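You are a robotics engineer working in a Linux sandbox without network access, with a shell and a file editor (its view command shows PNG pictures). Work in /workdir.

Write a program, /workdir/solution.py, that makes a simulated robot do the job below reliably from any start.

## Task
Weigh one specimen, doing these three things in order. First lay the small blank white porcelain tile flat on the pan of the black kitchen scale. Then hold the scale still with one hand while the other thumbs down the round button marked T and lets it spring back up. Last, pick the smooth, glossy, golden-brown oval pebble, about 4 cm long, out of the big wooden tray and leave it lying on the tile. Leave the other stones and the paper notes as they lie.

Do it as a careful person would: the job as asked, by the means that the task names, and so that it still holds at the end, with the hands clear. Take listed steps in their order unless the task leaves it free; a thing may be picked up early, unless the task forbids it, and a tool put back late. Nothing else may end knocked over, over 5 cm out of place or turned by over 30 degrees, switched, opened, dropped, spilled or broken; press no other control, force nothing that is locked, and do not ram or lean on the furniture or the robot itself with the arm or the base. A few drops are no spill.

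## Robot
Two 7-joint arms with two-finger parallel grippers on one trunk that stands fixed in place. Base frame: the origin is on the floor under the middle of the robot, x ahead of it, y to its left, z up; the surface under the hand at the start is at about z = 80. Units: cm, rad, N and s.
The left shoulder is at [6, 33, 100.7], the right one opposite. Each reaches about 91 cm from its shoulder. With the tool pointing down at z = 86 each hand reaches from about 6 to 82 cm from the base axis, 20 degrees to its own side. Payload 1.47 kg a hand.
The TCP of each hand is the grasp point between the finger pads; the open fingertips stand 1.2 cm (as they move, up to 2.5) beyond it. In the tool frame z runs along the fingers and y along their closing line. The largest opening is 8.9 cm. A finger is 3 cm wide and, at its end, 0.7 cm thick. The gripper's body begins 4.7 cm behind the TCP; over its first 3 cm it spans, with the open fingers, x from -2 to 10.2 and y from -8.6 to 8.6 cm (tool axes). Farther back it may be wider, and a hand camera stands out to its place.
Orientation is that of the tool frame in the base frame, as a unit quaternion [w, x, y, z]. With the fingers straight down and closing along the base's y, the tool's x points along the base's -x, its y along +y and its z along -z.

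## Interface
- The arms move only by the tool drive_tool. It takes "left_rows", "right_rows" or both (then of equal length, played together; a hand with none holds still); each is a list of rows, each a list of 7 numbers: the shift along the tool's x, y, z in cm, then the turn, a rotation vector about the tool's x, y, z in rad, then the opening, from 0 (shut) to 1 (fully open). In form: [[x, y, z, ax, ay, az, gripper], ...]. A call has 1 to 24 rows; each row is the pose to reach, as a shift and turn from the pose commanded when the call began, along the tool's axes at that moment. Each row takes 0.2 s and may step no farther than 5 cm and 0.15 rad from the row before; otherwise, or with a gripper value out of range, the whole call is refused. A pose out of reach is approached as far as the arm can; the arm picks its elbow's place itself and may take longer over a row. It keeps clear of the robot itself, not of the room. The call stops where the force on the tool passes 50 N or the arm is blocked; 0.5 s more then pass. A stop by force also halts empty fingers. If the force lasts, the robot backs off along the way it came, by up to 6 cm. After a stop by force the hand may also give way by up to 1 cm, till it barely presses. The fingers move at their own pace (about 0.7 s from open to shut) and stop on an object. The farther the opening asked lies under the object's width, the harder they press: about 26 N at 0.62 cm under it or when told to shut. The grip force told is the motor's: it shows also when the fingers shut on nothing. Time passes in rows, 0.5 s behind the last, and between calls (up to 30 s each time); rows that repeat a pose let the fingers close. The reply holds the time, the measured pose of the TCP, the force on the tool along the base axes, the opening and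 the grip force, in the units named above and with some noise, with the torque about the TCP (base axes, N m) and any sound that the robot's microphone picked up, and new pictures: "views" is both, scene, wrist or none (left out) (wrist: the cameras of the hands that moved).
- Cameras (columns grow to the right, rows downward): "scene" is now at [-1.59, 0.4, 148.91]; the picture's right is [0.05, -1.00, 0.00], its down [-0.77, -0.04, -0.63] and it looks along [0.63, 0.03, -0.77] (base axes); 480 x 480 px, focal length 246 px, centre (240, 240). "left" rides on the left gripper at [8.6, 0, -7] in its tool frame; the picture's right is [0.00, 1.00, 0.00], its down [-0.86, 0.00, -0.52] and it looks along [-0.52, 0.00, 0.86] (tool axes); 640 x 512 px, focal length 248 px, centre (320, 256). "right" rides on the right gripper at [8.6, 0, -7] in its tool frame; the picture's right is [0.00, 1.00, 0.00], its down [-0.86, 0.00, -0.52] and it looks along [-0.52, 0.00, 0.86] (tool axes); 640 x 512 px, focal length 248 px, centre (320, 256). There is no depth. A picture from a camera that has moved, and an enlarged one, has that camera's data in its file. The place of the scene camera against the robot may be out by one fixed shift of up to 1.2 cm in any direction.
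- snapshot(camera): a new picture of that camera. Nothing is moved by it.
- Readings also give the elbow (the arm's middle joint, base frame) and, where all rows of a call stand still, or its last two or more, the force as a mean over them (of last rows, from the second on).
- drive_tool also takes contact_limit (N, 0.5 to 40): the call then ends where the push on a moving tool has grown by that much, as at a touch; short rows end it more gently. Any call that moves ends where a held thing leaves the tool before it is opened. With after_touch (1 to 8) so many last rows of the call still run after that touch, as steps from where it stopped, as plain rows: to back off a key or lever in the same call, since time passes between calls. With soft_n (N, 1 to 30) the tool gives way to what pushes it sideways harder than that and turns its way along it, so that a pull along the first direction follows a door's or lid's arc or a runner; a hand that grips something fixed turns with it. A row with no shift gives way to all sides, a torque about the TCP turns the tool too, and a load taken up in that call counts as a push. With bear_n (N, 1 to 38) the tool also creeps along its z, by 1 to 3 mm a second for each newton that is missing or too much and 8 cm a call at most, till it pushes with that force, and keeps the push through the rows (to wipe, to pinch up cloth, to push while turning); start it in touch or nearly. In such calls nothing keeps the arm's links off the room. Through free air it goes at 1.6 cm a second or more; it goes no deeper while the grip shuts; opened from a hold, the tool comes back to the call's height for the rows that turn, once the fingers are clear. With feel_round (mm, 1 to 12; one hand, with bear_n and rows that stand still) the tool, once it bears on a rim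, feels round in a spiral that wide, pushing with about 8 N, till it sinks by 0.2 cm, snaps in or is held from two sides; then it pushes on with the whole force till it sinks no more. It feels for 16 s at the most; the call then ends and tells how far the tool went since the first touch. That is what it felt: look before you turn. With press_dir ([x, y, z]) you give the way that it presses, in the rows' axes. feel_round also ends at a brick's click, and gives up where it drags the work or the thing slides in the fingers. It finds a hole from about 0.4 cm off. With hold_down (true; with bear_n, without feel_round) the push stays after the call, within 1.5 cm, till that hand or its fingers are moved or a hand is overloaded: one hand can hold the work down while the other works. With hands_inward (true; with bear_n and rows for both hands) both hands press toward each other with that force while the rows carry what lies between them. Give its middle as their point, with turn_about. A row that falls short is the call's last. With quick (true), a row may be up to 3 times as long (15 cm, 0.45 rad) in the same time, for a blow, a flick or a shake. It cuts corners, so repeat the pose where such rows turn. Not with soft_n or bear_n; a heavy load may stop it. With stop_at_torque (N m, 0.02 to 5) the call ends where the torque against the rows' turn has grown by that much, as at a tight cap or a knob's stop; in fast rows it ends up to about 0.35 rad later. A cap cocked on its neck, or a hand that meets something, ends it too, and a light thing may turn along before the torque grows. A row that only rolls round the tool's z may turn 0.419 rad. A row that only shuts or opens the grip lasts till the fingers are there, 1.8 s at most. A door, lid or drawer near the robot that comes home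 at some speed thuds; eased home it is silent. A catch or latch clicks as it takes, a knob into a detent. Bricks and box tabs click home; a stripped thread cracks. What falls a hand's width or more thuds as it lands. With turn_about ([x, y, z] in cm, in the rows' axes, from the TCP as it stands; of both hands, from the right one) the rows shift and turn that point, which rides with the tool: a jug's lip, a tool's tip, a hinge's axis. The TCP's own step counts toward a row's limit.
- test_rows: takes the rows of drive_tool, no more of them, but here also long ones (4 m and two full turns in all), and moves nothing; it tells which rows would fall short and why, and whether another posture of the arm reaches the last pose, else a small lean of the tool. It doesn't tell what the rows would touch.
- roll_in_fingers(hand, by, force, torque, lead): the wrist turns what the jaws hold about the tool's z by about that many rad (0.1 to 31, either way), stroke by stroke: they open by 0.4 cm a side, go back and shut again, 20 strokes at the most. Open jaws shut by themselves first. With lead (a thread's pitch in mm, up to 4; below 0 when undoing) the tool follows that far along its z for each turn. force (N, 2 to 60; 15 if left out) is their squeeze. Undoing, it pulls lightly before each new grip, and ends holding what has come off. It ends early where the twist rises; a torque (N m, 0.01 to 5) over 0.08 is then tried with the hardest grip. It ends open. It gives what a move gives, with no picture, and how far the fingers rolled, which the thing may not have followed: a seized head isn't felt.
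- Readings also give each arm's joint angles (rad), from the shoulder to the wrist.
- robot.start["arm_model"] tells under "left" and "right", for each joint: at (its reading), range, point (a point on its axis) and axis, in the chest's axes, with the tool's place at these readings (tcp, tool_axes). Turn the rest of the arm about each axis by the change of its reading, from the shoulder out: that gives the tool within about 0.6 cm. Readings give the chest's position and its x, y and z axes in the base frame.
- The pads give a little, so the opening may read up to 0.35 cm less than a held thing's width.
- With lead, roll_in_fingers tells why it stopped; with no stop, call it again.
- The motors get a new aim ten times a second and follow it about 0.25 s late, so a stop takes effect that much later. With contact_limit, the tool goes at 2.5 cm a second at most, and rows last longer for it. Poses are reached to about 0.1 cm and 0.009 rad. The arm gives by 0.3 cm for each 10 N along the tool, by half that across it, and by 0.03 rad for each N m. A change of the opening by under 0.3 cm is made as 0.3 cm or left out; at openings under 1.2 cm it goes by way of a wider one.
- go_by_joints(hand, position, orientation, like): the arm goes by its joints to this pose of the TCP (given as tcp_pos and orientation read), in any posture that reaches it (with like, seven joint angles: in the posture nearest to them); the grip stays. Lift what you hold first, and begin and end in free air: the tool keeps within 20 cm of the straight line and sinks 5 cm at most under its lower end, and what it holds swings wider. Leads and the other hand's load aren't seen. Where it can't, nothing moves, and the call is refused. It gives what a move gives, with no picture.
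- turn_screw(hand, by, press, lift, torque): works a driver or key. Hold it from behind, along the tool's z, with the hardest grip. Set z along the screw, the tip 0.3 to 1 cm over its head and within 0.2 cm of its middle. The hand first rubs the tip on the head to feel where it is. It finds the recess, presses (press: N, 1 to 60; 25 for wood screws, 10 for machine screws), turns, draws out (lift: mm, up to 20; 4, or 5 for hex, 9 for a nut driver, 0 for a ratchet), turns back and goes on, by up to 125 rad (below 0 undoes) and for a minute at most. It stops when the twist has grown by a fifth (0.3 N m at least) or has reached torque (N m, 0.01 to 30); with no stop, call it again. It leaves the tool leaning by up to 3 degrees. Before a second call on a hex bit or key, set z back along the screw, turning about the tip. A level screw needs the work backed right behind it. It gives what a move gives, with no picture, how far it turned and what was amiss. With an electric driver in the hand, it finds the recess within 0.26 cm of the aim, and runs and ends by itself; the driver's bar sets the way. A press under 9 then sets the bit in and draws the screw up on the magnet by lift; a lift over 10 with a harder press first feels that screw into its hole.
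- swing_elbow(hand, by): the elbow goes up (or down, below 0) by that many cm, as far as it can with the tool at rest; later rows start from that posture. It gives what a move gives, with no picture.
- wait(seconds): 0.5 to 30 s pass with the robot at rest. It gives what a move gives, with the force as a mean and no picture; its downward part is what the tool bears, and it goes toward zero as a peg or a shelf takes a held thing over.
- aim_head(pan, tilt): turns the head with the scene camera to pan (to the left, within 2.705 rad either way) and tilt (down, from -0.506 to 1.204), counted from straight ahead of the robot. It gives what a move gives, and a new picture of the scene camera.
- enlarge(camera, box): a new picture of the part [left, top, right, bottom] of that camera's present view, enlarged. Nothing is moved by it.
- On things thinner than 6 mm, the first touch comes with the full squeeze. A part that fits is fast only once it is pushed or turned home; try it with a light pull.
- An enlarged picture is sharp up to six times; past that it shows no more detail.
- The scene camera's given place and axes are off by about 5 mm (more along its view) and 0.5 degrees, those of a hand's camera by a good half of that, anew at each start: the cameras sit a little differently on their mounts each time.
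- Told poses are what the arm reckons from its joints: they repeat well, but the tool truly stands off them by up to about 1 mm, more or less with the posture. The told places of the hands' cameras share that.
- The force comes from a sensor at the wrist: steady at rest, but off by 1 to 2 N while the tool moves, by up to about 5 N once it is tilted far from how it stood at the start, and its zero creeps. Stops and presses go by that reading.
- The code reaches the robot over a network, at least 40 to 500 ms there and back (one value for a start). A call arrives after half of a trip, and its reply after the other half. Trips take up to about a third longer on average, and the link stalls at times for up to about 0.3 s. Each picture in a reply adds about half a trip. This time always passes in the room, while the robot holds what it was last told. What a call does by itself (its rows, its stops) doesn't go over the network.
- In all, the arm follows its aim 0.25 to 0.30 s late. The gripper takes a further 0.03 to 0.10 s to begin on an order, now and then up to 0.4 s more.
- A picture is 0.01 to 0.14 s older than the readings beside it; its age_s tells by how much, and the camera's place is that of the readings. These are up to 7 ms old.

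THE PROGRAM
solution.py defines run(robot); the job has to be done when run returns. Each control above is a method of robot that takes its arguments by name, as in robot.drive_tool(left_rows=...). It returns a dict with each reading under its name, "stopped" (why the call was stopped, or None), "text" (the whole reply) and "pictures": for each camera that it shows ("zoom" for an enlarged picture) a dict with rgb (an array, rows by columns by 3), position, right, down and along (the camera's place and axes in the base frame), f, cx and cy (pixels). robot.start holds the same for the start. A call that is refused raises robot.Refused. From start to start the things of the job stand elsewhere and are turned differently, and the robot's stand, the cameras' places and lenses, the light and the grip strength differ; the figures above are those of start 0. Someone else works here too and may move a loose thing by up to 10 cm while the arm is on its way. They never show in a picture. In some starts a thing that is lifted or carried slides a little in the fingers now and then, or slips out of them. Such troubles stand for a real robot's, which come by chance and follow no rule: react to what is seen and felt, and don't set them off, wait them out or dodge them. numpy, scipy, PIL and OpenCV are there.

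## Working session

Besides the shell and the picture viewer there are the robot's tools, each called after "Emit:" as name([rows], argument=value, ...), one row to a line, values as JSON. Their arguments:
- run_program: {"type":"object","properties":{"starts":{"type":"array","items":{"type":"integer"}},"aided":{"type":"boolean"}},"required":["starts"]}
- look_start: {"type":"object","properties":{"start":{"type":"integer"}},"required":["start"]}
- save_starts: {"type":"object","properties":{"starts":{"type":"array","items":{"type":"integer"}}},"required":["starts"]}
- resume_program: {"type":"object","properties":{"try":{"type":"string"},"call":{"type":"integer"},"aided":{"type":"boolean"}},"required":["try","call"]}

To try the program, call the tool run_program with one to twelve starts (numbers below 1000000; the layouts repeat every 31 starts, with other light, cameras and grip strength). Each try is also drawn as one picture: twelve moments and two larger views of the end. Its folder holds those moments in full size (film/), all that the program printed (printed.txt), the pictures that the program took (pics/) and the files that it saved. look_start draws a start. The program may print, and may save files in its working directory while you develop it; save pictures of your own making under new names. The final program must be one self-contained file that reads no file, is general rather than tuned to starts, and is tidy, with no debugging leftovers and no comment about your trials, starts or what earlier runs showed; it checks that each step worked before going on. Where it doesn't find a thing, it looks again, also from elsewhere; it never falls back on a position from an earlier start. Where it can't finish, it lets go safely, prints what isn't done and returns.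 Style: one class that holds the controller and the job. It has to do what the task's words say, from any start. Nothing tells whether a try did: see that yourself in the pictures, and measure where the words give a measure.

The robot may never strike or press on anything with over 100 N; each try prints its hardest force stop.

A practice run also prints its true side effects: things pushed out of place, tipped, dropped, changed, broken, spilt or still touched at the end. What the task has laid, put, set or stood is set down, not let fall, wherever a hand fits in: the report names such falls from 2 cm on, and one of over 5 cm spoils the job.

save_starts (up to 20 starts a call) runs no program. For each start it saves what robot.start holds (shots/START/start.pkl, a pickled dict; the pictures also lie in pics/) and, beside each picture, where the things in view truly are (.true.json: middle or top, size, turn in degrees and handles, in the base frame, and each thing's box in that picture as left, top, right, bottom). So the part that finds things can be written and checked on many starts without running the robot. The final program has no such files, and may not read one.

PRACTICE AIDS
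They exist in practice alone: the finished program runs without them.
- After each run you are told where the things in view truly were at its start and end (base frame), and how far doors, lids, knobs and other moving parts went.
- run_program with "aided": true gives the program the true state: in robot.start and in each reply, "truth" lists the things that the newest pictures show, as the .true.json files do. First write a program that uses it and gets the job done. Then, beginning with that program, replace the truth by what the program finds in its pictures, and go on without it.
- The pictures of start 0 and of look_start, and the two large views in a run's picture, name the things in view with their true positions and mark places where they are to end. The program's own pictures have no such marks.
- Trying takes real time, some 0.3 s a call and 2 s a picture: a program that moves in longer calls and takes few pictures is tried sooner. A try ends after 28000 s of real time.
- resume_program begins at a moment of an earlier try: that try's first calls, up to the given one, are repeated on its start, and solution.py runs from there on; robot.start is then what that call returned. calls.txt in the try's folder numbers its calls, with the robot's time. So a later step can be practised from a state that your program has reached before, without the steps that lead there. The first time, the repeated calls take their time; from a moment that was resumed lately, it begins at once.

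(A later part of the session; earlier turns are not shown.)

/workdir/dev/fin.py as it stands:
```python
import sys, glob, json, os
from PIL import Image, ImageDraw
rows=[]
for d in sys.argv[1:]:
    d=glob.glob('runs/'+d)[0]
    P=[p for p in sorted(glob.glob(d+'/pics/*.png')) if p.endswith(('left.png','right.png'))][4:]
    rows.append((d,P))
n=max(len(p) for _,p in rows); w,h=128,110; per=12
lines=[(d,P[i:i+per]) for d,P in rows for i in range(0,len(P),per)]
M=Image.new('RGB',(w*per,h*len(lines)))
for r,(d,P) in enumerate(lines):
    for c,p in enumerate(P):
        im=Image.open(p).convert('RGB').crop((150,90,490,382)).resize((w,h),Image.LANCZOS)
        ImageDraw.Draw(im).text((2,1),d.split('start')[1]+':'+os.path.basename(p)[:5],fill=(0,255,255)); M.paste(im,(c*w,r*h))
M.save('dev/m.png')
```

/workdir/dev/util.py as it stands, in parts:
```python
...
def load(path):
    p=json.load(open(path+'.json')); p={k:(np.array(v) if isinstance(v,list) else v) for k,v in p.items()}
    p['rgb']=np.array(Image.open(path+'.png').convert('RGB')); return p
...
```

Emit:
run_program(starts=[310,342,374,406,438,470,502,534,566,598], aided=false)

```text
start 310: the program ran to its end; ended at 187 s after 90 calls; force stops 0; side effects: none; picture: runs/021_start310/film.png
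truly, at the start (base frame, cm): porcelain streak plate middle [53.1, 35.4, 80.3], turned -149.0 degrees; kitchen scale pan top [42.8, -13.6, 81.8], turned 52.0 degrees; kitchen scale middle [44.2, -14.7, 80.9], turned 52.0 degrees; kitchen scale tare button middle [54.4, -15.6, 81.9], slid to -0.0 (shut 0.0, open 0.2); tumbled carnelian middle [77.3, 8.1, 82.0], turned -90.0 degrees; red agate geode middle [66.5, 15.5, 81.9], turned -90.0 degrees; peach stilbite on basalt middle [66.8, 8.2, 82.0], turned -90.0 degrees; big amethyst cluster middle [66.2, -7.3, 82.9], turned -90.0 degrees; narrow geode half middle [67.6, 18.2, 81.7], turned -90.0 degrees; pink geodes note middle [67.5, 25.3, 80.8], its own corners [[64.6, 27.6, 80.8], [65.4, 22.7, 80.8], [69.7, 22.7, 80.8], [70.5, 27.6, 80.8]], 100% lying open; small grey geode half middle [70.4, 21.9, 81.6], turned -90.0 degrees; teal dyed geode half middle [68.7, 27.2, 81.7], turned -90.0 degrees; pale amethyst middle [70.9, -9.1, 82.9], turned -90.0 degrees; wide pink geode half middle [72.2, 18.1, 82.2], turned -90.0 degrees; blue agate slice middle [71.4, 11.5, 81.1], turned -90.0 degrees; alabaster slab middle [70.9, 2.0, 81.4], turned -90.0 degrees
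truly, at the end (base frame, cm): porcelain streak plate middle [42.7, -13.7, 82.1], turned 165.0 degrees; kitchen scale pan top [42.8, -13.6, 81.8], turned 52.0 degrees; kitchen scale middle [44.2, -14.7, 80.9], turned 52.0 degrees; kitchen scale tare button middle [54.4, -15.6, 81.9], slid to -0.0 (shut 0.0, open 0.2); tumbled carnelian middle [42.8, -13.6, 83.5], turned -119.0 degrees; round desert rose middle [65.5, 36.0, 82.7], turned -90.0 degrees; curled pink heart note middle [66.5, 40.6, 81.6], its own corners [[64.4, 41.1, 83.6], [64.4, 38.7, 80.8], [69.0, 39.4, 80.8], [69.0, 41.2, 82.8]], 62% lying open; nail brush middle [66.0, -61.0, 81.7], turned -80.0 degrees; gypsum fan middle [68.3, 34.4, 82.3], turned -90.0 degrees; microfibre cloth middle [48.0, -75.1, 80.3], its own corners [[31.5, -58.2, 80.3], [31.3, -90.5, 80.4], [63.6, -91.3, 80.3], [63.8, -59.0, 80.5]], 100% lying open; magnifying glass middle [68.0, 60.0, 80.9], turned -82.0 degrees; small gypsum fan middle [69.2, 31.5, 82.0], turned -90.0 degrees; dark blue dyed geode half middle [66.1, 24.9, 81.7], turned -90.0 degrees; teal dyed geode half middle [68.7, 27.2, 81.7], turned -90.0 degrees; pink geodes note middle [67.5, 25.3, 80.8], its own corners [[64.6, 27.6, 80.8], [65.4, 22.7, 80.8], [69.7, 22.7, 80.8], [70.5, 27.6, 80.8]], 100% lying open; big desert rose middle [72.9, 36.4, 83.4], turned -90.0 degrees
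truly, parts that move: kitchen scale tare button slides from 0 (shut) to 2 (open) mm: -0 at the start, -0 to 2 on the way, -0 at the end
Done: the pebble lies on the tile, on the tared scale.

start 342: the program ran to its end; ended at 172 s after 74 calls; force stops 0; side effects: none; picture: runs/021_start342/film.png
truly, at the start (base frame, cm): porcelain streak plate middle [48.4, 33.3, 80.3], turned 173.0 degrees; kitchen scale pan top [39.9, -21.4, 81.8], turned 96.0 degrees; kitchen scale middle [41.7, -21.2, 80.9], turned 96.0 degrees; kitchen scale tare button middle [49.7, -14.8, 81.9], slid to -0.0 (shut 0.0, open 0.2); tumbled carnelian middle [72.3, 3.1, 82.0], turned -90.0 degrees; red agate geode middle [61.5, 10.5, 81.9], turned -90.0 degrees; peach stilbite on basalt middle [61.8, 3.2, 82.0], turned -90.0 degrees; narrow geode half middle [62.6, 13.2, 81.7], turned -90.0 degrees; dark blue dyed geode half middle [61.1, 19.9, 81.7], turned -90.0 degrees; green stilbite note middle [61.2, 3.4, 80.8], its own corners [[59.0, 6.4, 80.8], [58.9, 0.6, 80.8], [64.1, 1.6, 80.8], [63.8, 5.5, 80.8]], 100% lying open; pink geodes note middle [62.5, 20.3, 80.8], its own corners [[59.6, 22.6, 80.8], [60.4, 17.7, 80.8], [64.7, 17.7, 80.8], [65.5, 22.6, 80.8]], 100% lying open; teal dyed geode half middle [63.7, 22.2, 81.7], turned -90.0 degrees; small grey geode half middle [65.4, 16.9, 81.6], turned -90.0 degrees; green bismuth note middle [62.4, -3.0, 80.8], its own corners [[60.1, -0.7, 80.9], [59.6, -4.9, 80.8], [64.8, -5.7, 80.8], [64.6, -0.3, 80.8]], 100% lying open; bismuth crystal middle [62.2, -4.4, 81.6], turned -90.0 degrees; wide pink geode half middle [67.2, 13.1, 82.2], turned -90.0 degrees
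truly, at the end (base frame, cm): porcelain streak plate middle [40.2, -21.3, 82.1], turned 120.0 degrees; kitchen scale pan top [39.9, -21.4, 81.8], turned 96.0 degrees; kitchen scale middle [41.7, -21.2, 80.9], turned 96.0 degrees; kitchen scale tare button middle [49.7, -14.8, 81.9], slid to -0.0 (shut 0.0, open 0.2); tumbled carnelian middle [40.3, -21.1, 83.5], turned -135.0 degrees; curled pink heart note middle [61.5, 35.6, 81.6], its own corners [[59.4, 36.1, 83.6], [59.4, 33.7, 80.8], [64.0, 34.4, 80.8], [64.0, 36.2, 82.8]], 62% lying open; round desert rose middle [60.5, 31.0, 82.7], turned -90.0 degrees; magnifying glass middle [63.0, 55.0, 80.9], turned -82.0 degrees; gypsum fan middle [63.3, 29.4, 82.3], turned -90.0 degrees; nail brush middle [61.0, -66.0, 81.7], turned -80.0 degrees; small gypsum fan middle [64.2, 26.5, 82.0], turned -90.0 degrees; big desert rose middle [67.9, 31.4, 83.4], turned -90.0 degrees; dark blue dyed geode half middle [61.1, 19.9, 81.7], turned -90.0 degrees; teal dyed geode half middle [63.7, 22.2, 81.7], turned -90.0 degrees; trigger spray bottle middle [58.0, 78.0, 91.2], turned -90.0 degrees; pink geodes note middle [62.5, 20.3, 80.8], its own corners [[59.6, 22.6, 80.8], [60.4, 17.7, 80.8], [64.7, 17.7, 80.8], [65.5, 22.6, 80.8]], 100% lying open
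truly, parts that move: kitchen scale tare button slides from 0 (shut) to 2 (open) mm: -0 at the start, -0 to 2 on the way, -0 at the end
Done: the pebble lies on the tile, on the tared scale.

start 374: the program ran to its end; ended at 216 s after 106 calls; force stops 0; side effects: none; picture: runs/021_start374/film.png
truly, at the start (base frame, cm): porcelain streak plate middle [37.4, 27.1, 80.3], turned 29.0 degrees; kitchen scale pan top [35.0, -32.1, 81.8], turned 158.0 degrees; kitchen scale middle [35.7, -30.4, 80.9], turned 158.0 degrees; kitchen scale tare button middle [33.9, -20.4, 81.9], slid to -0.0 (shut 0.0, open 0.2); tumbled carnelian middle [72.3, 3.1, 82.0], turned -90.0 degrees; red agate geode middle [61.5, 10.5, 81.9], turned -90.0 degrees; narrow geode half middle [62.6, 13.2, 81.7], turned -90.0 degrees; dark blue dyed geode half middle [61.1, 19.9, 81.7], turned -90.0 degrees; peach stilbite on basalt middle [61.8, 3.2, 82.0], turned -90.0 degrees; green stilbite note middle [61.2, 3.4, 80.8], its own corners [[59.0, 6.4, 80.8], [58.9, 0.6, 80.8], [64.1, 1.6, 80.8], [63.8, 5.5, 80.8]], 100% lying open; pink geodes note middle [62.5, 20.3, 80.8], its own corners [[59.6, 22.6, 80.8], [60.4, 17.7, 80.8], [64.7, 17.7, 80.8], [65.5, 22.6, 80.8]], 100% lying open; small grey geode half middle [65.4, 16.9, 81.6], turned -90.0 degrees; teal dyed geode half middle [63.7, 22.2, 81.7], turned -90.0 degrees; wide pink geode half middle [67.2, 13.1, 82.2], turned -90.0 degrees; blue agate slice middle [66.4, 6.5, 81.1], turned -90.0 degrees; green bismuth note middle [62.4, -3.0, 80.8], its own corners [[60.1, -0.7, 80.9], [59.6, -4.9, 80.8], [64.8, -5.7, 80.8], [64.6, -0.3, 80.8]], 100% lying open
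truly, at the end (base frame, cm): porcelain streak plate middle [35.3, -32.1, 82.1], turned -30.0 degrees; kitchen scale pan top [35.0, -32.1, 81.8], turned 158.0 degrees; kitchen scale middle [35.7, -30.4, 80.9], turned 158.0 degrees; kitchen scale tare button middle [33.9, -20.4, 81.9], slid to -0.0 (shut 0.0, open 0.2); tumbled carnelian middle [35.2, -32.2, 83.5], turned -135.0 degrees; curled pink heart note middle [61.5, 35.6, 81.6], its own corners [[59.4, 36.1, 83.6], [59.4, 33.7, 80.8], [64.0, 34.4, 80.8], [64.0, 36.2, 82.8]], 62% lying open; round desert rose middle [60.5, 31.0, 82.7], turned -90.0 degrees; steel pin magnet middle [64.0, -44.0, 81.3], turned -90.0 degrees; magnifying glass middle [63.0, 55.0, 80.9], turned -82.0 degrees; gypsum fan middle [63.3, 29.4, 82.3], turned -90.0 degrees; nail brush middle [61.0, -66.0, 81.7], turned -80.0 degrees; small gypsum fan middle [64.2, 26.5, 82.0], turned -90.0 degrees; big desert rose middle [67.9, 31.4, 83.4], turned -90.0 degrees; dark blue dyed geode half middle [61.1, 19.9, 81.7], turned -90.0 degrees; teal dyed geode half middle [63.7, 22.2, 81.7], turned -90.0 degrees; trigger spray bottle middle [58.0, 78.0, 91.2], turned -90.0 degrees
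truly, parts that move: kitchen scale tare button slides from 0 (shut) to 2 (open) mm: -0 at the start, -0 to 2 on the way, -0 at the end
Done: the pebble lies on the tile, on the tared scale.

start 406: the program ran to its end; ended at 159 s after 75 calls; force stops 0; side effects: none; picture: runs/021_start406/film.png
truly, at the start (base frame, cm): porcelain streak plate middle [34.2, 3.6, 80.3], turned 160.0 degrees; kitchen scale pan top [38.5, -19.7, 81.8], turned -113.0 degrees; kitchen scale middle [36.8, -19.0, 80.9], turned -113.0 degrees; kitchen scale tare button middle [26.7, -20.7, 81.9], slid to -0.0 (shut 0.0, open 0.2); tumbled carnelian middle [72.3, 8.1, 82.0], turned -90.0 degrees; peach stilbite on basalt middle [61.8, 8.2, 82.0], turned -90.0 degrees; big amethyst cluster middle [61.2, -7.3, 82.9], turned -90.0 degrees; bismuth crystal middle [62.2, 0.6, 81.6], turned -90.0 degrees; steel pin magnet middle [64.0, -39.0, 81.3], turned -90.0 degrees; green stilbite note middle [61.2, 8.4, 80.8], its own corners [[59.0, 11.4, 80.8], [58.9, 5.6, 80.8], [64.1, 6.6, 80.8], [63.8, 10.5, 80.8]], 100% lying open; green bismuth note middle [62.4, 2.0, 80.8], its own corners [[60.1, 4.3, 80.9], [59.6, 0.1, 80.8], [64.8, -0.7, 80.8], [64.6, 4.7, 80.8]], 100% lying open; red agate geode middle [61.5, 15.5, 81.9], turned -90.0 degrees; long dark amethyst middle [65.5, -4.1, 82.4], turned -90.0 degrees; alabaster slab middle [65.9, 2.0, 81.4], turned -90.0 degrees; narrow geode half middle [62.6, 18.2, 81.7], turned -90.0 degrees; pale amethyst middle [65.9, -9.1, 82.9], turned -90.0 degrees
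truly, at the end (base frame, cm): porcelain streak plate middle [38.5, -19.5, 82.1], turned 150.0 degrees; kitchen scale pan top [38.4, -19.7, 81.8], turned -113.0 degrees; kitchen scale middle [36.8, -19.0, 80.9], turned -113.0 degrees; kitchen scale tare button middle [26.7, -20.7, 81.9], slid to -0.0 (shut 0.0, open 0.2); tumbled carnelian middle [38.5, -19.6, 83.5], turned -115.0 degrees; round desert rose middle [60.5, 36.0, 82.7], turned -90.0 degrees; curled pink heart note middle [61.5, 40.6, 81.6], its own corners [[59.4, 41.1, 83.6], [59.4, 38.7, 80.8], [64.0, 39.4, 80.8], [64.0, 41.2, 82.8]], 62% lying open; gypsum fan middle [63.3, 34.4, 82.3], turned -90.0 degrees; nail brush middle [61.0, -61.0, 81.7], turned -80.0 degrees; magnifying glass middle [63.0, 60.0, 80.9], turned -82.0 degrees; small gypsum fan middle [64.2, 31.5, 82.0], turned -90.0 degrees; dark blue dyed geode half middle [61.1, 24.9, 81.7], turned -90.0 degrees; teal dyed geode half middle [63.7, 27.2, 81.7], turned -90.0 degrees; big desert rose middle [67.9, 36.4, 83.4], turned -90.0 degrees; microfibre cloth middle [43.0, -75.1, 80.3], its own corners [[26.5, -58.1, 80.3], [26.3, -90.5, 80.4], [58.6, -91.3, 80.3], [58.8, -59.0, 80.5]], 100% lying open; pink geodes note middle [62.5, 25.3, 80.8], its own corners [[59.6, 27.6, 80.8], [60.4, 22.7, 80.8], [64.7, 22.7, 80.8], [65.5, 27.6, 80.8]], 100% lying open
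truly, parts that move: kitchen scale tare button slides from 0 (shut) to 2 (open) mm: -0 at the start, -0 to 2 on the way, -0 at the end
Done: the pebble lies on the tile, on the tared scale.

start 438: the program ran to its end; ended at 190 s after 92 calls; force stops 0; side effects: none; picture: runs/021_start438/film.png
truly, at the start (base frame, cm): porcelain streak plate middle [31.2, 14.7, 80.3], turned 81.0 degrees; kitchen scale pan top [43.0, -31.2, 81.8], turned 143.0 degrees; kitchen scale middle [44.1, -29.8, 80.9], turned 143.0 degrees; kitchen scale tare button middle [44.9, -19.6, 81.9], slid to -0.0 (shut 0.0, open 0.2); tumbled carnelian middle [72.3, 8.1, 82.0], turned -90.0 degrees; peach stilbite on basalt middle [61.8, 8.2, 82.0], turned -90.0 degrees; red agate geode middle [61.5, 15.5, 81.9], turned -90.0 degrees; green stilbite note middle [61.2, 8.4, 80.8], its own corners [[59.0, 11.4, 80.8], [58.9, 5.6, 80.8], [64.1, 6.6, 80.8], [63.8, 10.5, 80.8]], 100% lying open; narrow geode half middle [62.6, 18.2, 81.7], turned -90.0 degrees; bismuth crystal middle [62.2, 0.6, 81.6], turned -90.0 degrees; green bismuth note middle [62.4, 2.0, 80.8], its own corners [[60.1, 4.3, 80.9], [59.6, 0.1, 80.8], [64.8, -0.7, 80.8], [64.6, 4.7, 80.8]], 100% lying open; dark blue dyed geode half middle [61.1, 24.9, 81.7], turned -90.0 degrees; steel pin magnet middle [64.0, -39.0, 81.3], turned -90.0 degrees; big amethyst cluster middle [61.2, -7.3, 82.9], turned -90.0 degrees; blue agate slice middle [66.4, 11.5, 81.1], turned -90.0 degrees; alabaster slab middle [65.9, 2.0, 81.4], turned -90.0 degrees
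truly, at the end (base frame, cm): porcelain streak plate middle [43.2, -31.4, 82.1], turned 15.0 degrees; kitchen scale pan top [43.0, -31.2, 81.8], turned 143.0 degrees; kitchen scale middle [44.1, -29.8, 80.9], turned 143.0 degrees; kitchen scale tare button middle [44.9, -19.6, 81.9], slid to -0.0 (shut 0.0, open 0.2); tumbled carnelian middle [43.1, -31.6, 83.5], turned -136.0 degrees; round desert rose middle [60.5, 36.0, 82.7], turned -90.0 degrees; curled pink heart note middle [61.5, 40.6, 81.6], its own corners [[59.4, 41.1, 83.6], [59.4, 38.7, 80.8], [64.0, 39.4, 80.8], [64.0, 41.2, 82.8]], 62% lying open; gypsum fan middle [63.3, 34.4, 82.3], turned -90.0 degrees; nail brush middle [61.0, -61.0, 81.7], turned -80.0 degrees; magnifying glass middle [63.0, 60.0, 80.9], turned -82.0 degrees; small gypsum fan middle [64.2, 31.5, 82.0], turned -90.0 degrees; dark blue dyed geode half middle [61.1, 24.9, 81.7], turned -90.0 degrees; teal dyed geode half middle [63.7, 27.2, 81.7], turned -90.0 degrees; big desert rose middle [67.9, 36.4, 83.4], turned -90.0 degrees; microfibre cloth middle [43.0, -75.1, 80.3], its own corners [[26.5, -58.1, 80.3], [26.3, -90.5, 80.4], [58.6, -91.3, 80.3], [58.8, -59.0, 80.5]], 100% lying open; pink geodes note middle [62.5, 25.3, 80.8], its own corners [[59.6, 27.6, 80.8], [60.4, 22.7, 80.8], [64.7, 22.7, 80.8], [65.5, 27.6, 80.8]], 100% lying open
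truly, parts that move: kitchen scale tare button slides from 0 (shut) to 2 (open) mm: -0 at the start, -0 to 2 on the way, -0 at the end
Done: the pebble lies on the tile, on the tared scale.

start 470: the program ran to its end; ended at 227 s after 106 calls; force stops 0; side effects: none; picture: runs/021_start470/film.png
truly, at the start (base frame, cm): porcelain streak plate middle [46.5, 25.7, 80.3], turned -169.0 degrees; kitchen scale pan top [47.1, -31.5, 81.8], turned -89.0 degrees; kitchen scale middle [45.3, -31.5, 80.9], turned -89.0 degrees; kitchen scale tare button middle [36.8, -37.1, 81.9], slid to -0.0 (shut 0.0, open 0.2); tumbled carnelian middle [77.3, 3.1, 82.0], turned -90.0 degrees; peach stilbite on basalt middle [66.8, 3.2, 82.0], turned -90.0 degrees; red agate geode middle [66.5, 10.5, 81.9], turned -90.0 degrees; narrow geode half middle [67.6, 13.2, 81.7], turned -90.0 degrees; big amethyst cluster middle [66.2, -12.3, 82.9], turned -90.0 degrees; alabaster slab middle [70.9, -3.0, 81.4], turned -90.0 degrees; blue agate slice middle [71.4, 6.5, 81.1], turned -90.0 degrees; pink geodes note middle [67.5, 20.3, 80.8], its own corners [[64.6, 22.6, 80.8], [65.4, 17.7, 80.8], [69.7, 17.7, 80.8], [70.5, 22.6, 80.8]], 100% lying open; wide pink geode half middle [72.2, 13.1, 82.2], turned -90.0 degrees; small grey geode half middle [70.4, 16.9, 81.6], turned -90.0 degrees; long dark amethyst middle [70.5, -9.1, 82.4], turned -90.0 degrees; teal dyed geode half middle [68.7, 22.2, 81.7], turned -90.0 degrees
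truly, at the end (base frame, cm): porcelain streak plate middle [47.2, -31.4, 82.1], turned 150.0 degrees; kitchen scale pan top [47.1, -31.5, 81.8], turned -89.0 degrees; kitchen scale middle [45.3, -31.5, 80.9], turned -89.0 degrees; kitchen scale tare button middle [36.8, -37.1, 81.9], slid to -0.0 (shut 0.0, open 0.2); tumbled carnelian middle [47.3, -31.2, 83.5], turned -135.0 degrees; round desert rose middle [65.5, 31.0, 82.7], turned -90.0 degrees; curled pink heart note middle [66.5, 35.6, 81.6], its own corners [[64.4, 36.1, 83.6], [64.4, 33.7, 80.8], [69.0, 34.4, 80.8], [69.0, 36.2, 82.8]], 62% lying open; magnifying glass middle [68.0, 55.0, 80.9], turned -82.0 degrees; gypsum fan middle [68.3, 29.4, 82.3], turned -90.0 degrees; small gypsum fan middle [69.2, 26.5, 82.0], turned -90.0 degrees; dark blue dyed geode half middle [66.1, 19.9, 81.7], turned -90.0 degrees; microfibre cloth middle [48.0, -80.1, 80.3], its own corners [[31.5, -63.2, 80.3], [31.3, -95.5, 80.4], [63.6, -96.3, 80.3], [63.8, -64.0, 80.5]], 100% lying open; big desert rose middle [72.9, 31.4, 83.4], turned -90.0 degrees; teal dyed geode half middle [68.7, 22.2, 81.7], turned -90.0 degrees; pink geodes note middle [67.5, 20.3, 80.8], its own corners [[64.6, 22.6, 80.8], [65.4, 17.7, 80.8], [69.7, 17.7, 80.8], [70.5, 22.6, 80.8]], 100% lying open
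truly, parts that move: kitchen scale tare button slides from 0 (shut) to 2 (open) mm: -0 at the start, -0 to 2 on the way, -0 at the end
Done: the pebble lies on the tile, on the tared scale.

start 502: the program ran to its end; ended at 316 s after 135 calls; force stops 0; side effects: none; picture: runs/021_start502/film.png
truly, at the start (base frame, cm): porcelain streak plate middle [53.1, 14.5, 80.3], turned 165.0 degrees; kitchen scale pan top [42.6, -29.2, 81.8], turned -166.0 degrees; kitchen scale middle [42.2, -27.4, 80.9], turned -166.0 degrees; kitchen scale tare button middle [34.8, -20.4, 81.9], slid to -0.0 (shut 0.0, open 0.2); tumbled carnelian middle [77.3, 13.1, 82.0], turned -90.0 degrees; peach stilbite on basalt middle [66.8, 13.2, 82.0], turned -90.0 degrees; green stilbite note middle [66.2, 13.4, 80.8], its own corners [[64.0, 16.4, 80.8], [63.9, 10.6, 80.8], [69.1, 11.6, 80.8], [68.8, 15.5, 80.8]], 100% lying open; bismuth crystal middle [67.2, 5.6, 81.6], turned -90.0 degrees; green bismuth note middle [67.4, 7.0, 80.8], its own corners [[65.1, 9.3, 80.9], [64.6, 5.1, 80.8], [69.8, 4.3, 80.8], [69.6, 9.7, 80.8]], 100% lying open; big amethyst cluster middle [66.2, -2.3, 82.9], turned -90.0 degrees; red agate geode middle [66.5, 20.5, 81.9], turned -90.0 degrees; alabaster slab middle [70.9, 7.0, 81.4], turned -90.0 degrees; narrow geode half middle [67.6, 23.2, 81.7], turned -90.0 degrees; long dark amethyst middle [70.5, 0.9, 82.4], turned -90.0 degrees; blue agate slice middle [71.4, 16.5, 81.1], turned -90.0 degrees; green magnesite note middle [72.3, 8.1, 80.8], its own corners [[69.3, 10.3, 80.9], [70.0, 5.6, 80.8], [74.0, 4.8, 80.8], [74.9, 10.7, 80.8]], 100% lying open
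truly, at the end (base frame, cm): porcelain streak plate middle [42.6, -29.3, 82.1], turned 105.0 degrees; kitchen scale pan top [42.6, -29.2, 81.8], turned -166.0 degrees; kitchen scale middle [42.2, -27.4, 80.9], turned -166.0 degrees; kitchen scale tare button middle [34.8, -20.4, 81.9], slid to -0.0 (shut 0.0, open 0.2); tumbled carnelian middle [42.5, -29.1, 83.5], turned -135.0 degrees; round desert rose middle [65.5, 41.0, 82.7], turned -90.0 degrees; microfibre cloth middle [48.0, -70.1, 80.3], its own corners [[31.5, -53.2, 80.3], [31.3, -85.5, 80.4], [63.6, -86.3, 80.3], [63.8, -54.0, 80.5]], 100% lying open; curled pink heart note middle [66.5, 45.6, 81.6], its own corners [[64.4, 46.1, 83.6], [64.4, 43.7, 80.8], [69.0, 44.4, 80.8], [69.0, 46.2, 82.8]], 62% lying open; nail brush middle [66.0, -56.0, 81.7], turned -80.0 degrees; gypsum fan middle [68.4, 39.4, 82.3], turned -90.0 degrees; dark blue dyed geode half middle [66.1, 29.9, 81.7], turned -90.0 degrees; small gypsum fan middle [69.3, 36.5, 82.0], turned -90.0 degrees; teal dyed geode half middle [68.7, 32.2, 81.7], turned -90.0 degrees; pink geodes note middle [67.5, 30.3, 80.8], its own corners [[64.6, 32.6, 80.8], [65.4, 27.7, 80.8], [69.7, 27.7, 80.8], [70.5, 32.6, 80.8]], 100% lying open; big desert rose middle [72.9, 41.4, 83.4], turned -90.0 degrees; magnifying glass middle [68.0, 65.0, 80.9], turned -82.0 degrees
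truly, parts that move: kitchen scale tare button slides from 0 (shut) to 2 (open) mm: -0 at the start, -0 to 2 on the way, -0 at the end
Done: the pebble lies on the tile, on the tared scale.

start 534: the program ran to its end; ended at 167 s after 79 calls; force stops 0; side effects: none; picture: runs/021_start534/film.png
truly, at the start (base frame, cm): porcelain streak plate middle [30.1, 27.1, 80.3], turned 9.0 degrees; kitchen scale pan top [34.0, -6.8, 81.8], turned 165.0 degrees; kitchen scale middle [34.5, -5.1, 80.9], turned 165.0 degrees; kitchen scale tare button middle [31.3, 4.6, 81.9], slid to -0.0 (shut 0.0, open 0.2); tumbled carnelian middle [67.3, 13.1, 82.0], turned -90.0 degrees; dark blue dyed geode half middle [56.1, 29.9, 81.7], turned -90.0 degrees; narrow geode half middle [57.6, 23.2, 81.7], turned -90.0 degrees; teal dyed geode half middle [58.7, 32.2, 81.7], turned -90.0 degrees; round desert rose middle [55.5, 41.0, 82.7], turned -90.0 degrees; pink geodes note middle [57.5, 30.3, 80.8], its own corners [[54.6, 32.6, 80.8], [55.4, 27.7, 80.8], [59.7, 27.7, 80.8], [60.5, 32.6, 80.8]], 100% lying open; red agate geode middle [56.5, 20.5, 81.9], turned -90.0 degrees; small grey geode half middle [60.4, 26.9, 81.6], turned -90.0 degrees; gypsum fan middle [58.4, 39.4, 82.3], turned -90.0 degrees; small gypsum fan middle [59.3, 36.5, 82.0], turned -90.0 degrees; wide pink geode half middle [62.2, 23.1, 82.2], turned -90.0 degrees; brown chalcedony nodule middle [62.8, 34.3, 82.2], turned -90.0 degrees
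truly, at the end (base frame, cm): porcelain streak plate middle [34.0, -6.5, 82.1], turned -15.0 degrees; kitchen scale pan top [34.0, -6.9, 81.8], turned 165.0 degrees; kitchen scale middle [34.5, -5.1, 80.9], turned 165.0 degrees; kitchen scale tare button middle [31.3, 4.6, 81.9], slid to -0.0 (shut 0.0, open 0.2); tumbled carnelian middle [34.0, -6.3, 83.5], turned -134.0 degrees; round desert rose middle [55.5, 41.0, 82.7], turned -90.0 degrees; curled pink heart note middle [56.5, 45.6, 81.6], its own corners [[54.4, 46.1, 83.6], [54.4, 43.7, 80.8], [59.0, 44.4, 80.8], [59.0, 46.2, 82.8]], 62% lying open; nail brush middle [56.0, -56.0, 81.7], turned -80.0 degrees; gypsum fan middle [58.4, 39.4, 82.3], turned -90.0 degrees; small gypsum fan middle [59.3, 36.5, 82.0], turned -90.0 degrees; dark blue dyed geode half middle [56.1, 29.9, 81.7], turned -90.0 degrees; teal dyed geode half middle [58.7, 32.2, 81.7], turned -90.0 degrees; steel pin magnet middle [59.0, -34.0, 81.3], turned -90.0 degrees; big desert rose middle [62.9, 41.4, 83.4], turned -90.0 degrees; pink geodes note middle [57.5, 30.3, 80.8], its own corners [[54.6, 32.6, 80.8], [55.4, 27.7, 80.8], [59.7, 27.7, 80.8], [60.5, 32.6, 80.8]], 100% lying open; microfibre cloth middle [38.0, -70.1, 80.3], its own corners [[21.5, -53.1, 80.3], [21.3, -85.5, 80.4], [53.6, -86.3, 80.3], [53.8, -54.0, 80.5]], 100% lying open
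truly, parts that move: kitchen scale tare button slides from 0 (shut) to 2 (open) mm: -0 at the start, -0 to 2 on the way, -0 at the end
Done: the pebble lies on the tile, on the tared scale.

start 566: the program ran to its end; ended at 205 s after 110 calls; force stops 0; side effects: none; picture: runs/021_start566/film.png
truly, at the start (base frame, cm): porcelain streak plate middle [47.7, 31.7, 80.3], turned -16.0 degrees; kitchen scale pan top [44.9, -17.9, 81.8], turned 74.0 degrees; kitchen scale middle [46.6, -18.4, 80.9], turned 74.0 degrees; kitchen scale tare button middle [56.4, -15.5, 81.9], slid to -0.0 (shut 0.0, open 0.2); tumbled carnelian middle [77.3, 13.1, 82.0], turned -90.0 degrees; red agate geode middle [66.5, 20.5, 81.9], turned -90.0 degrees; narrow geode half middle [67.6, 23.2, 81.7], turned -90.0 degrees; peach stilbite on basalt middle [66.8, 13.2, 82.0], turned -90.0 degrees; pink geodes note middle [67.5, 30.3, 80.8], its own corners [[64.6, 32.6, 80.8], [65.4, 27.7, 80.8], [69.7, 27.7, 80.8], [70.5, 32.6, 80.8]], 100% lying open; teal dyed geode half middle [68.7, 32.2, 81.7], turned -90.0 degrees; small grey geode half middle [70.4, 26.9, 81.6], turned -90.0 degrees; wide pink geode half middle [72.2, 23.1, 82.2], turned -90.0 degrees; blue agate slice middle [71.4, 16.5, 81.1], turned -90.0 degrees; round desert rose middle [65.5, 41.0, 82.7], turned -90.0 degrees; small gypsum fan middle [69.2, 36.5, 82.0], turned -90.0 degrees; alabaster slab middle [70.9, 7.0, 81.4], turned -90.0 degrees
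truly, at the end (base frame, cm): porcelain streak plate middle [44.6, -18.2, 82.1], turned -60.0 degrees; kitchen scale pan top [44.9, -17.9, 81.8], turned 74.0 degrees; kitchen scale middle [46.6, -18.4, 80.9], turned 74.0 degrees; kitchen scale tare button middle [56.4, -15.5, 81.9], slid to -0.0 (shut 0.0, open 0.2); tumbled carnelian middle [44.5, -18.4, 83.5], turned -114.0 degrees; round desert rose middle [65.5, 41.0, 82.7], turned -90.0 degrees; microfibre cloth middle [48.1, -70.1, 80.3], its own corners [[31.5, -53.1, 80.3], [31.3, -85.5, 80.4], [63.6, -86.3, 80.3], [63.8, -54.0, 80.5]], 100% lying open; curled pink heart note middle [66.5, 45.6, 81.6], its own corners [[64.4, 46.2, 83.6], [64.4, 43.7, 80.8], [69.0, 44.4, 80.8], [69.0, 46.3, 82.8]], 62% lying open; nail brush middle [66.0, -56.0, 81.7], turned -80.0 degrees; gypsum fan middle [68.3, 39.5, 82.3], turned -90.0 degrees; dark blue dyed geode half middle [66.1, 29.9, 81.7], turned -90.0 degrees; small gypsum fan middle [69.2, 36.5, 82.0], turned -90.0 degrees; teal dyed geode half middle [68.7, 32.2, 81.7], turned -90.0 degrees; pink geodes note middle [67.5, 30.3, 80.8], its own corners [[64.6, 32.6, 80.8], [65.4, 27.7, 80.8], [69.7, 27.7, 80.8], [70.5, 32.6, 80.8]], 100% lying open; big desert rose middle [72.9, 41.5, 83.4], turned -90.0 degrees; magnifying glass middle [68.0, 65.0, 80.9], turned -82.0 degrees
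truly, parts that move: kitchen scale tare button slides from 0 (shut) to 2 (open) mm: -0 at the start, -0 to 2 on the way, -0 at the end
Done: the pebble lies on the tile, on the tared scale.

start 598: the program ran to its end; ended at 148 s after 74 calls; force stops 0; side effects: none; picture: runs/021_start598/film.png
truly, at the start (base frame, cm): porcelain streak plate middle [35.5, 17.7, 80.3], turned -41.0 degrees; kitchen scale pan top [32.7, -12.9, 81.8], turned 168.0 degrees; kitchen scale middle [33.1, -11.1, 80.9], turned 168.0 degrees; kitchen scale tare button middle [29.5, -1.6, 81.9], slid to -0.0 (shut 0.0, open 0.2); tumbled carnelian middle [67.3, 3.1, 82.0], turned -90.0 degrees; dark blue dyed geode half middle [56.1, 19.9, 81.7], turned -90.0 degrees; narrow geode half middle [57.6, 13.2, 81.7], turned -90.0 degrees; red agate geode middle [56.5, 10.5, 81.9], turned -90.0 degrees; teal dyed geode half middle [58.7, 22.2, 81.7], turned -90.0 degrees; pink geodes note middle [57.5, 20.3, 80.8], its own corners [[54.6, 22.6, 80.8], [55.4, 17.7, 80.8], [59.7, 17.7, 80.8], [60.5, 22.6, 80.8]], 100% lying open; round desert rose middle [55.5, 31.0, 82.7], turned -90.0 degrees; small grey geode half middle [60.4, 16.9, 81.6], turned -90.0 degrees; small gypsum fan middle [59.2, 26.5, 82.0], turned -90.0 degrees; gypsum fan middle [58.3, 29.4, 82.3], turned -90.0 degrees; wide pink geode half middle [62.2, 13.1, 82.2], turned -90.0 degrees; big amethyst cluster middle [56.2, -12.3, 82.9], turned -90.0 degrees
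truly, at the end (base frame, cm): porcelain streak plate middle [33.1, -12.8, 82.1], turned -75.0 degrees; kitchen scale pan top [32.7, -12.9, 81.8], turned 168.0 degrees; kitchen scale middle [33.1, -11.1, 80.9], turned 168.0 degrees; kitchen scale tare button middle [29.5, -1.6, 81.9], slid to -0.0 (shut 0.0, open 0.2); tumbled carnelian middle [32.8, -12.9, 83.5], turned -135.0 degrees; curled pink heart note middle [56.5, 35.6, 81.6], its own corners [[54.4, 36.1, 83.6], [54.4, 33.7, 80.8], [59.0, 34.4, 80.8], [59.0, 36.2, 82.8]], 62% lying open; round desert rose middle [55.5, 31.0, 82.7], turned -90.0 degrees; magnifying glass middle [58.0, 55.0, 80.9], turned -82.0 degrees; gypsum fan middle [58.3, 29.4, 82.3], turned -90.0 degrees; nail brush middle [56.0, -66.0, 81.7], turned -80.0 degrees; big desert rose middle [62.9, 31.4, 83.4], turned -90.0 degrees; small gypsum fan middle [59.2, 26.5, 82.0], turned -90.0 degrees; teal dyed geode half middle [58.7, 22.2, 81.7], turned -90.0 degrees; dark blue dyed geode half middle [56.1, 19.9, 81.7], turned -90.0 degrees; trigger spray bottle middle [53.0, 78.0, 91.2], turned -90.0 degrees; pink geodes note middle [57.5, 20.3, 80.8], its own corners [[54.6, 22.6, 80.8], [55.4, 17.7, 80.8], [59.7, 17.7, 80.8], [60.5, 22.6, 80.8]], 100% lying open
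truly, parts that move: kitchen scale tare button slides from 0 (shut) to 2 (open) mm: -0 at the start, -0 to 2 on the way, -0 at the end; spray bottle trigger turns from 0 (shut) to 20 (open) degrees: -0 at the start, -0 to -0 on the way, -0 at the end
Done: the pebble lies on the tile, on the tared scale.
```

```bash
cd /workdir && cmp solution.py runs/021_start598/solution.py && echo same && python3 dev/fin.py 021_start310 021_start374 021_start438 021_start470 021_start502 021_start566 && cp dev/m.png dev/m_retry.png && python3 dev/fin.py 021_start342 021_start406 021_start534 021_start598 && python3 - <<'EOF'
for s in (310, 374, 438, 470, 502, 566, 598):
    L = [l.split() for l in open(f"runs/021_start{s}/calls.txt")]
    t = 0; out = []
    for n, tt, _, name in L:
        d = float(tt) - t; t = float(tt)
        out.append(f"{d:.1f}" if name == "drive_tool" else {"snapshot": f"[S{n}]", "enlarge": "z"}.get(name, name))
    print(s, " ".join(out[10:]).replace(" z", "z"))
EOF
```

```text
same
310 6.2 [S12] 5.4 [S14]zz 4.3 [S18] 2.5 [S20] 4.3 1.7 1.6 1.7 2.0 2.4 2.7 [S28] 5.5 [S30]zz 4.4 [S34] 2.6 [S36] 4.3 1.9 1.6 1.8 4.7 [S42] 3.2 3.0 1.7 2.1 2.0 [S48] 7.0 2.5 [S51] 3.4 3.1 1.6 4.7 [S56] 3.4 3.2 1.5 2.4 2.3 4.8 2.6 [S64] 4.8 [S66]zz [S69]zzzz 4.6 [S75] 2.1 [S77] 4.6 2.0 1.6 1.7 4.4 [S83] 3.3 3.1 1.7 2.0 2.0 [S89] 6.3
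374 6.7 [S12] 6.2 [S14]zz 6.9 [S18] 2.6 [S20] 4.3 2.0 1.5 1.7 1.9 2.0 3.4 [S28] 4.8 [S30]zz 6.3 [S34] 2.6 [S36] 4.3 1.7 1.5 1.7 4.1 2.0 1.7 [S44] 4.8 [S46]zz 4.1 [S50] 2.5 [S52] 4.5 1.9 1.5 1.7 1.6 [S58] 3.1 2.8 1.7 2.0 2.3 [S64] 5.2 [S66] 3.4 3.2 1.5 3.2 2.9 [S72] 2.9 3.5 1.5 2.3 2.3 2.8 2.7 [S80] 6.5 [S82]zz [S85]zzzz 4.7 [S91] 2.9 [S93] 4.6 1.9 1.5 1.7 5.1 [S99] 3.2 3.1 1.8 1.9 1.7 [S105] 7.1
438 5.4 [S12] 4.9 [S14]zz 6.2 [S18] 2.7 [S20] 4.3 2.0 1.5 1.8 1.7 2.0 3.2 [S28] 5.0 [S30]zz 6.2 [S34] 2.6 [S36] 4.2 2.0 1.5 1.8 3.9 [S42] 3.2 3.0 1.7 2.0 2.0 [S48] 5.7 [S50] 3.3 3.1 1.5 5.2 [S55] 3.3 3.4 1.6 2.3 2.4 3.2 2.9 2.4 [S64] 4.1 [S66]zz [S69]zzzz 4.5 [S75] 2.3 [S77] 4.6 1.9 1.6 1.7 4.8 [S83] 3.4 3.1 1.7 2.0 3.2 3.0 2.0 [S91] 4.3
470 5.3 [S12] 4.6 [S14]zz 7.1 [S18] 2.7 [S20] 4.4 2.0 2.0 2.0 4.4 [S26] 4.6 [S28]zz 6.9 [S32] 2.6 [S34] 4.4 2.0 1.7 1.8 5.1 2.0 1.9 [S42] 4.5 [S44]zz 4.2 [S48] 2.9 [S50] 4.6 1.8 1.6 1.8 1.5 [S56] 3.1 2.9 1.8 2.0 2.0 [S62] 4.1 5.0 [S65] 3.1 3.2 1.6 3.4 [S70] 3.1 3.6 1.6 2.4 2.4 5.1 2.3 [S78] 5.1 [S80]zz [S83]zzzz 4.8 [S89] 3.1 [S91] 4.9 2.1 1.6 1.8 4.8 [S97] 3.4 3.2 1.8 2.0 3.3 3.0 2.0 [S105] 4.2
502 6.1 [S12] 5.3 [S14]zz 6.9 [S18] 2.8 [S20] 4.6 2.2 2.2 2.3 3.9 [S26] 5.2 [S28]zz 7.0 [S32] 3.0 [S34] 4.6 2.2 1.9 2.0 3.6 2.3 2.2 [S42] 5.4 go_by_joints [S45]zz 5.4 [S49] 4.4 4.0 4.2 2.2 2.5 [S55] 4.4 [S57]zz 5.0 [S61] 2.9 [S63] 4.4 2.2 1.8 2.6 1.8 2.2 2.5 [S71] 4.7 [S73]zz 5.1 [S77] 2.8 [S79] 4.6 2.2 1.9 2.0 2.7 [S85] 3.2 3.3 2.0 2.2 2.3 [S91] 5.8 [S93] 3.4 3.2 1.8 4.4 3.4 [S99] 3.3 3.7 1.8 2.8 2.5 4.5 3.5 2.6 [S108] 4.4 [S110]zz [S113]zzzz 5.1 [S119] 2.7 [S121] 5.1 2.0 1.8 2.0 3.4 3.3 [S128] 3.8 3.3 2.1 2.2 2.1 [S134] 7.5
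566 5.5 [S12] 4.9 [S14]zz 4.2 [S18] 2.3 [S20] 4.1 1.8 1.4 1.6 3.5 1.8 1.8 [S28] 6.7 [S30]zz 5.6 [S34] 2.5 [S36] 2.9 [S38] 2.0 [S40] 4.1 1.8 1.4 1.6 1.6 1.8 1.7 [S48] 6.6 [S50]zz 5.2 [S54] 2.4 [S56] 4.0 1.7 1.4 2.2 1.6 2.4 [S63] 3.0 2.8 1.6 1.8 1.9 [S69] 5.1 [S71] 3.1 2.9 1.4 4.5 [S76] 2.8 3.3 1.4 2.2 2.2 4.7 2.4 [S84] 4.1 [S86]zz [S89]zzzz 4.5 [S95] 2.2 [S97] 4.5 1.8 1.4 1.6 4.5 [S103] 3.4 2.8 1.6 1.9 1.8 [S109] 6.4
598 6.2 [S12] 5.6 [S14]zz 4.9 [S18] 2.4 [S20] 4.1 1.7 1.4 1.6 3.0 [S26] 3.0 3.0 1.6 1.7 1.9 [S32] 7.2 3.4 [S35] 3.1 3.0 1.4 5.1 [S40] 3.2 3.4 1.4 2.2 2.2 3.4 2.4 [S48] 6.9 [S50]zz [S53]zzzz 4.5 [S59] 3.1 [S61] 4.2 1.6 1.4 1.6 4.0 [S67] 3.1 2.8 1.6 1.8 1.6 [S73] 5.9
```

View /workdir/dev/m_retry.png

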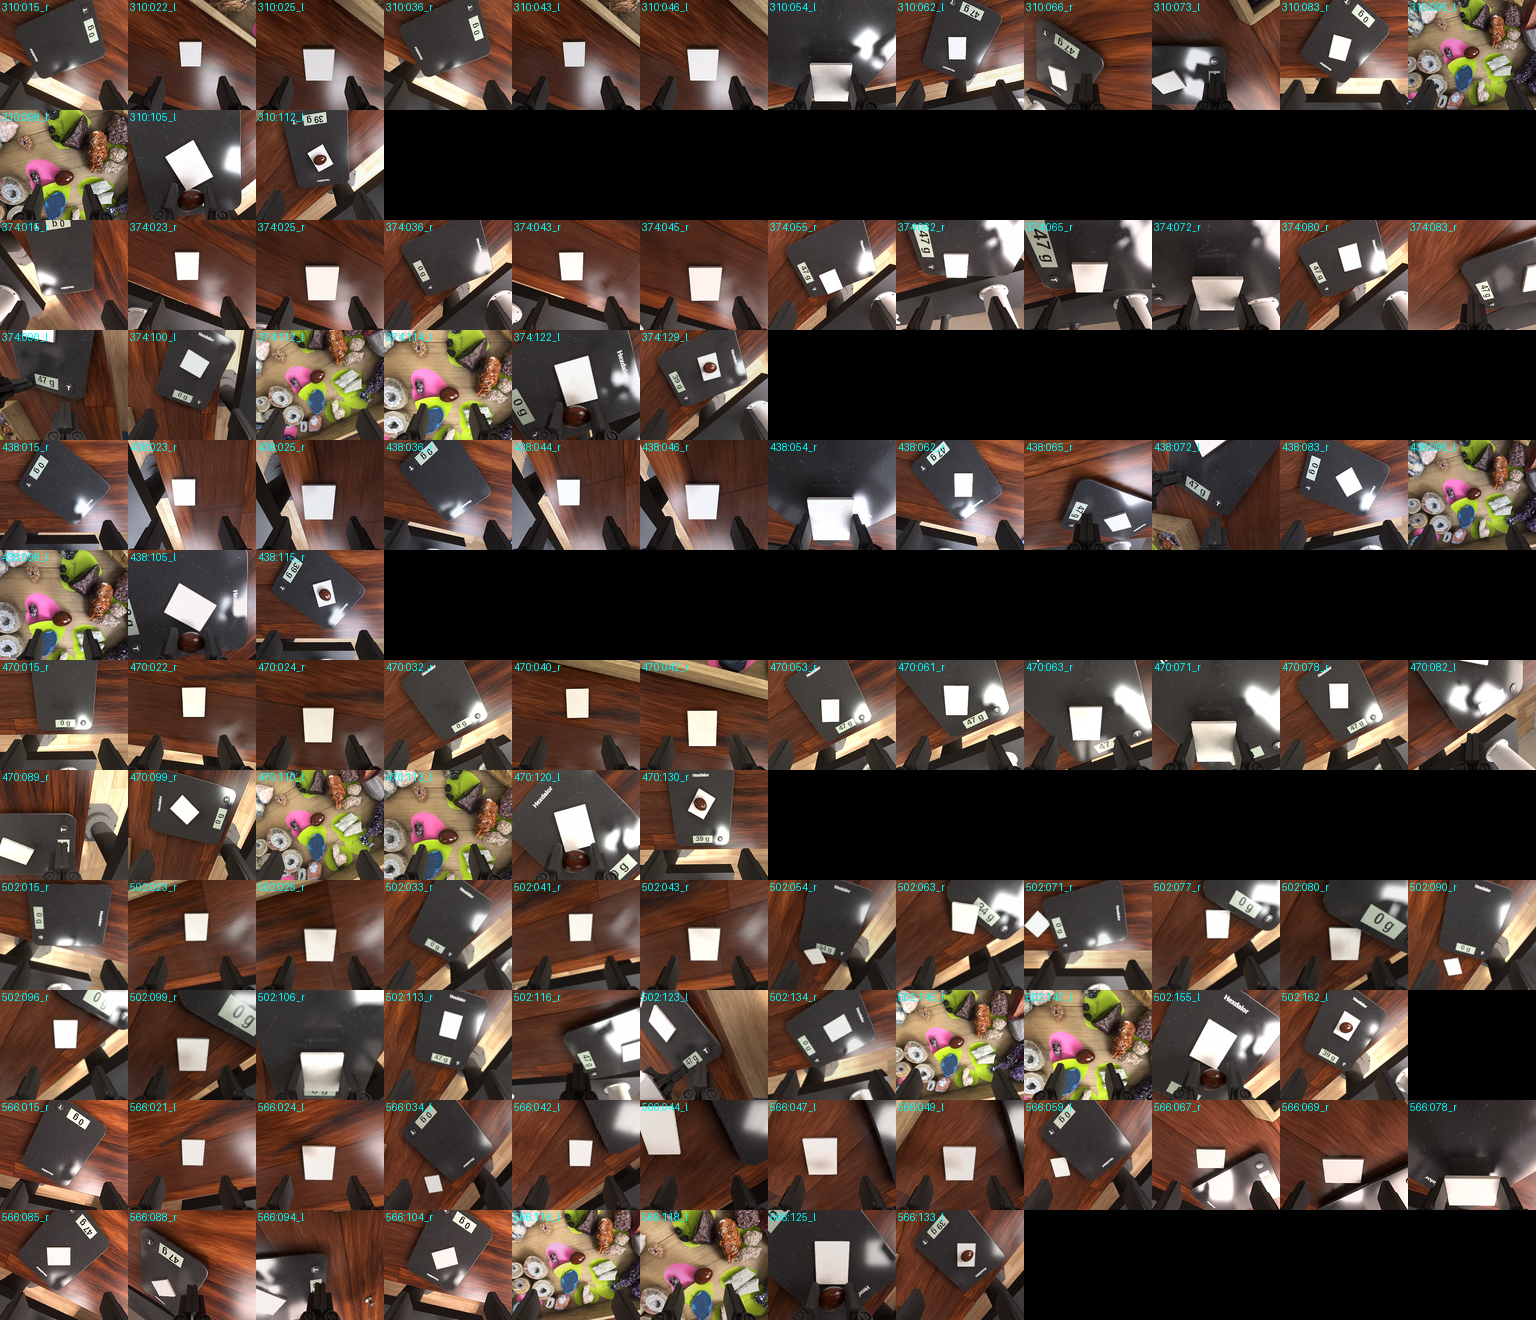

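View /workdir/dev/m.png

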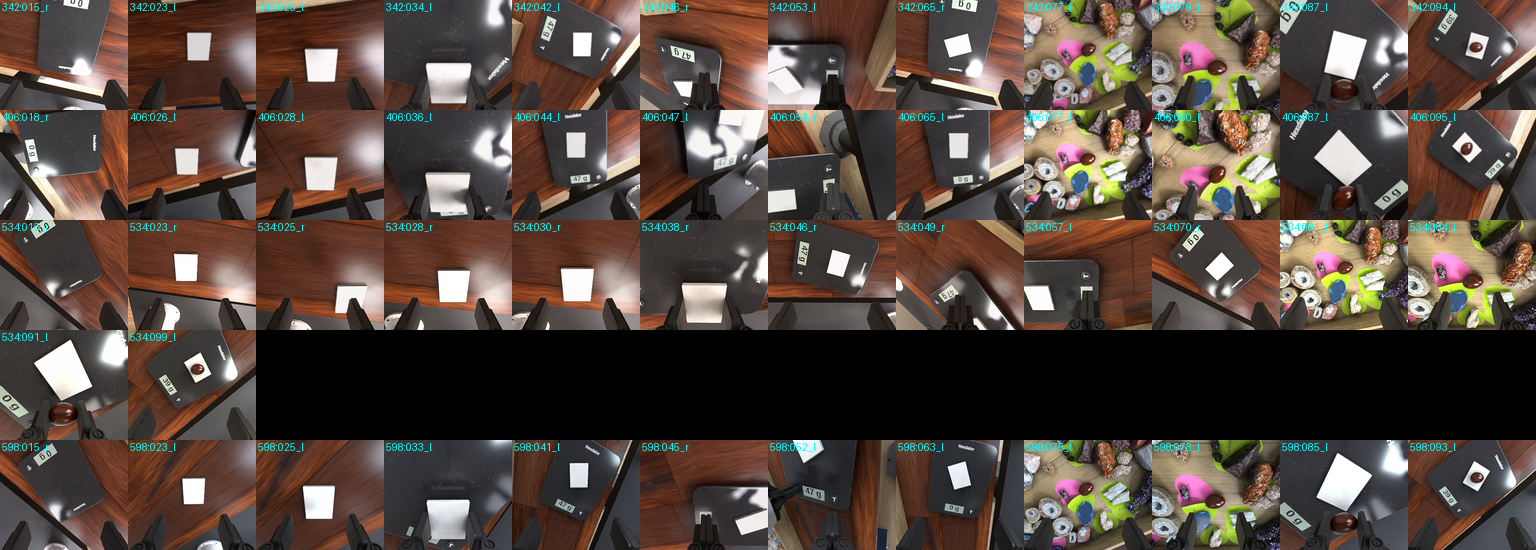

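```bash
cd /workdir && python3 - <<'EOF'
import json, numpy as np, cv2
from PIL import Image
for r, pics in (("021_start470", ("024_right", "042_right")), ("021_start502", ("025_right", "043_right")),
                ("021_start310", ("025_left", "046_left")), ("021_start438", ("025_right", "046_right")),
                ("021_start374", ("025_right", "045_right"))):
    out = []
    for p in pics:
        c = json.load(open(f"runs/{r}/pics/{p}.json"))
        im = np.array(Image.open(f"runs/{r}/pics/{p}.png").convert("RGB")).min(2)
        n, lab, st, cen = cv2.connectedComponentsWithStats((im > 165).astype(np.uint8))
        k = 1 + np.argmin(np.hypot(*(cen[1:] - [320, 260]).T) + 1e4 * (st[1:, 4] < 2000))
        u, v = cen[k]
        d = np.array(c["along"]) + np.array(c["right"]) * (u - c["cx"]) / c["f"] + np.array(c["down"]) * (v - c["cy"]) / c["f"]
        o = np.array(c["position"]); out.append(np.round((o + d * (80.6 - o[2]) / d[2])[:2], 1))
    print(r, [x.tolist() for x in out], "shift %.1f cm" % np.linalg.norm(out[1] - out[0]))
EOF
cmp solution.py dev/final_v1.py && python3 -m py_compile solution.py && echo "final file in place"
```

```text
021_start470 [[47.4, 25.9], [55.6, 21.7]] shift 9.2 cm
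021_start502 [[53.5, 14.1], [45.8, 16.1]] shift 8.0 cm
021_start310 [[52.9, 34.1], [52.1, 34.3]] shift 0.8 cm
021_start438 [[31.0, 15.1], [32.2, 8.6]] shift 6.6 cm
021_start374 [[37.9, 27.3], [36.9, 17.2]] shift 10.1 cm
final file in place
```

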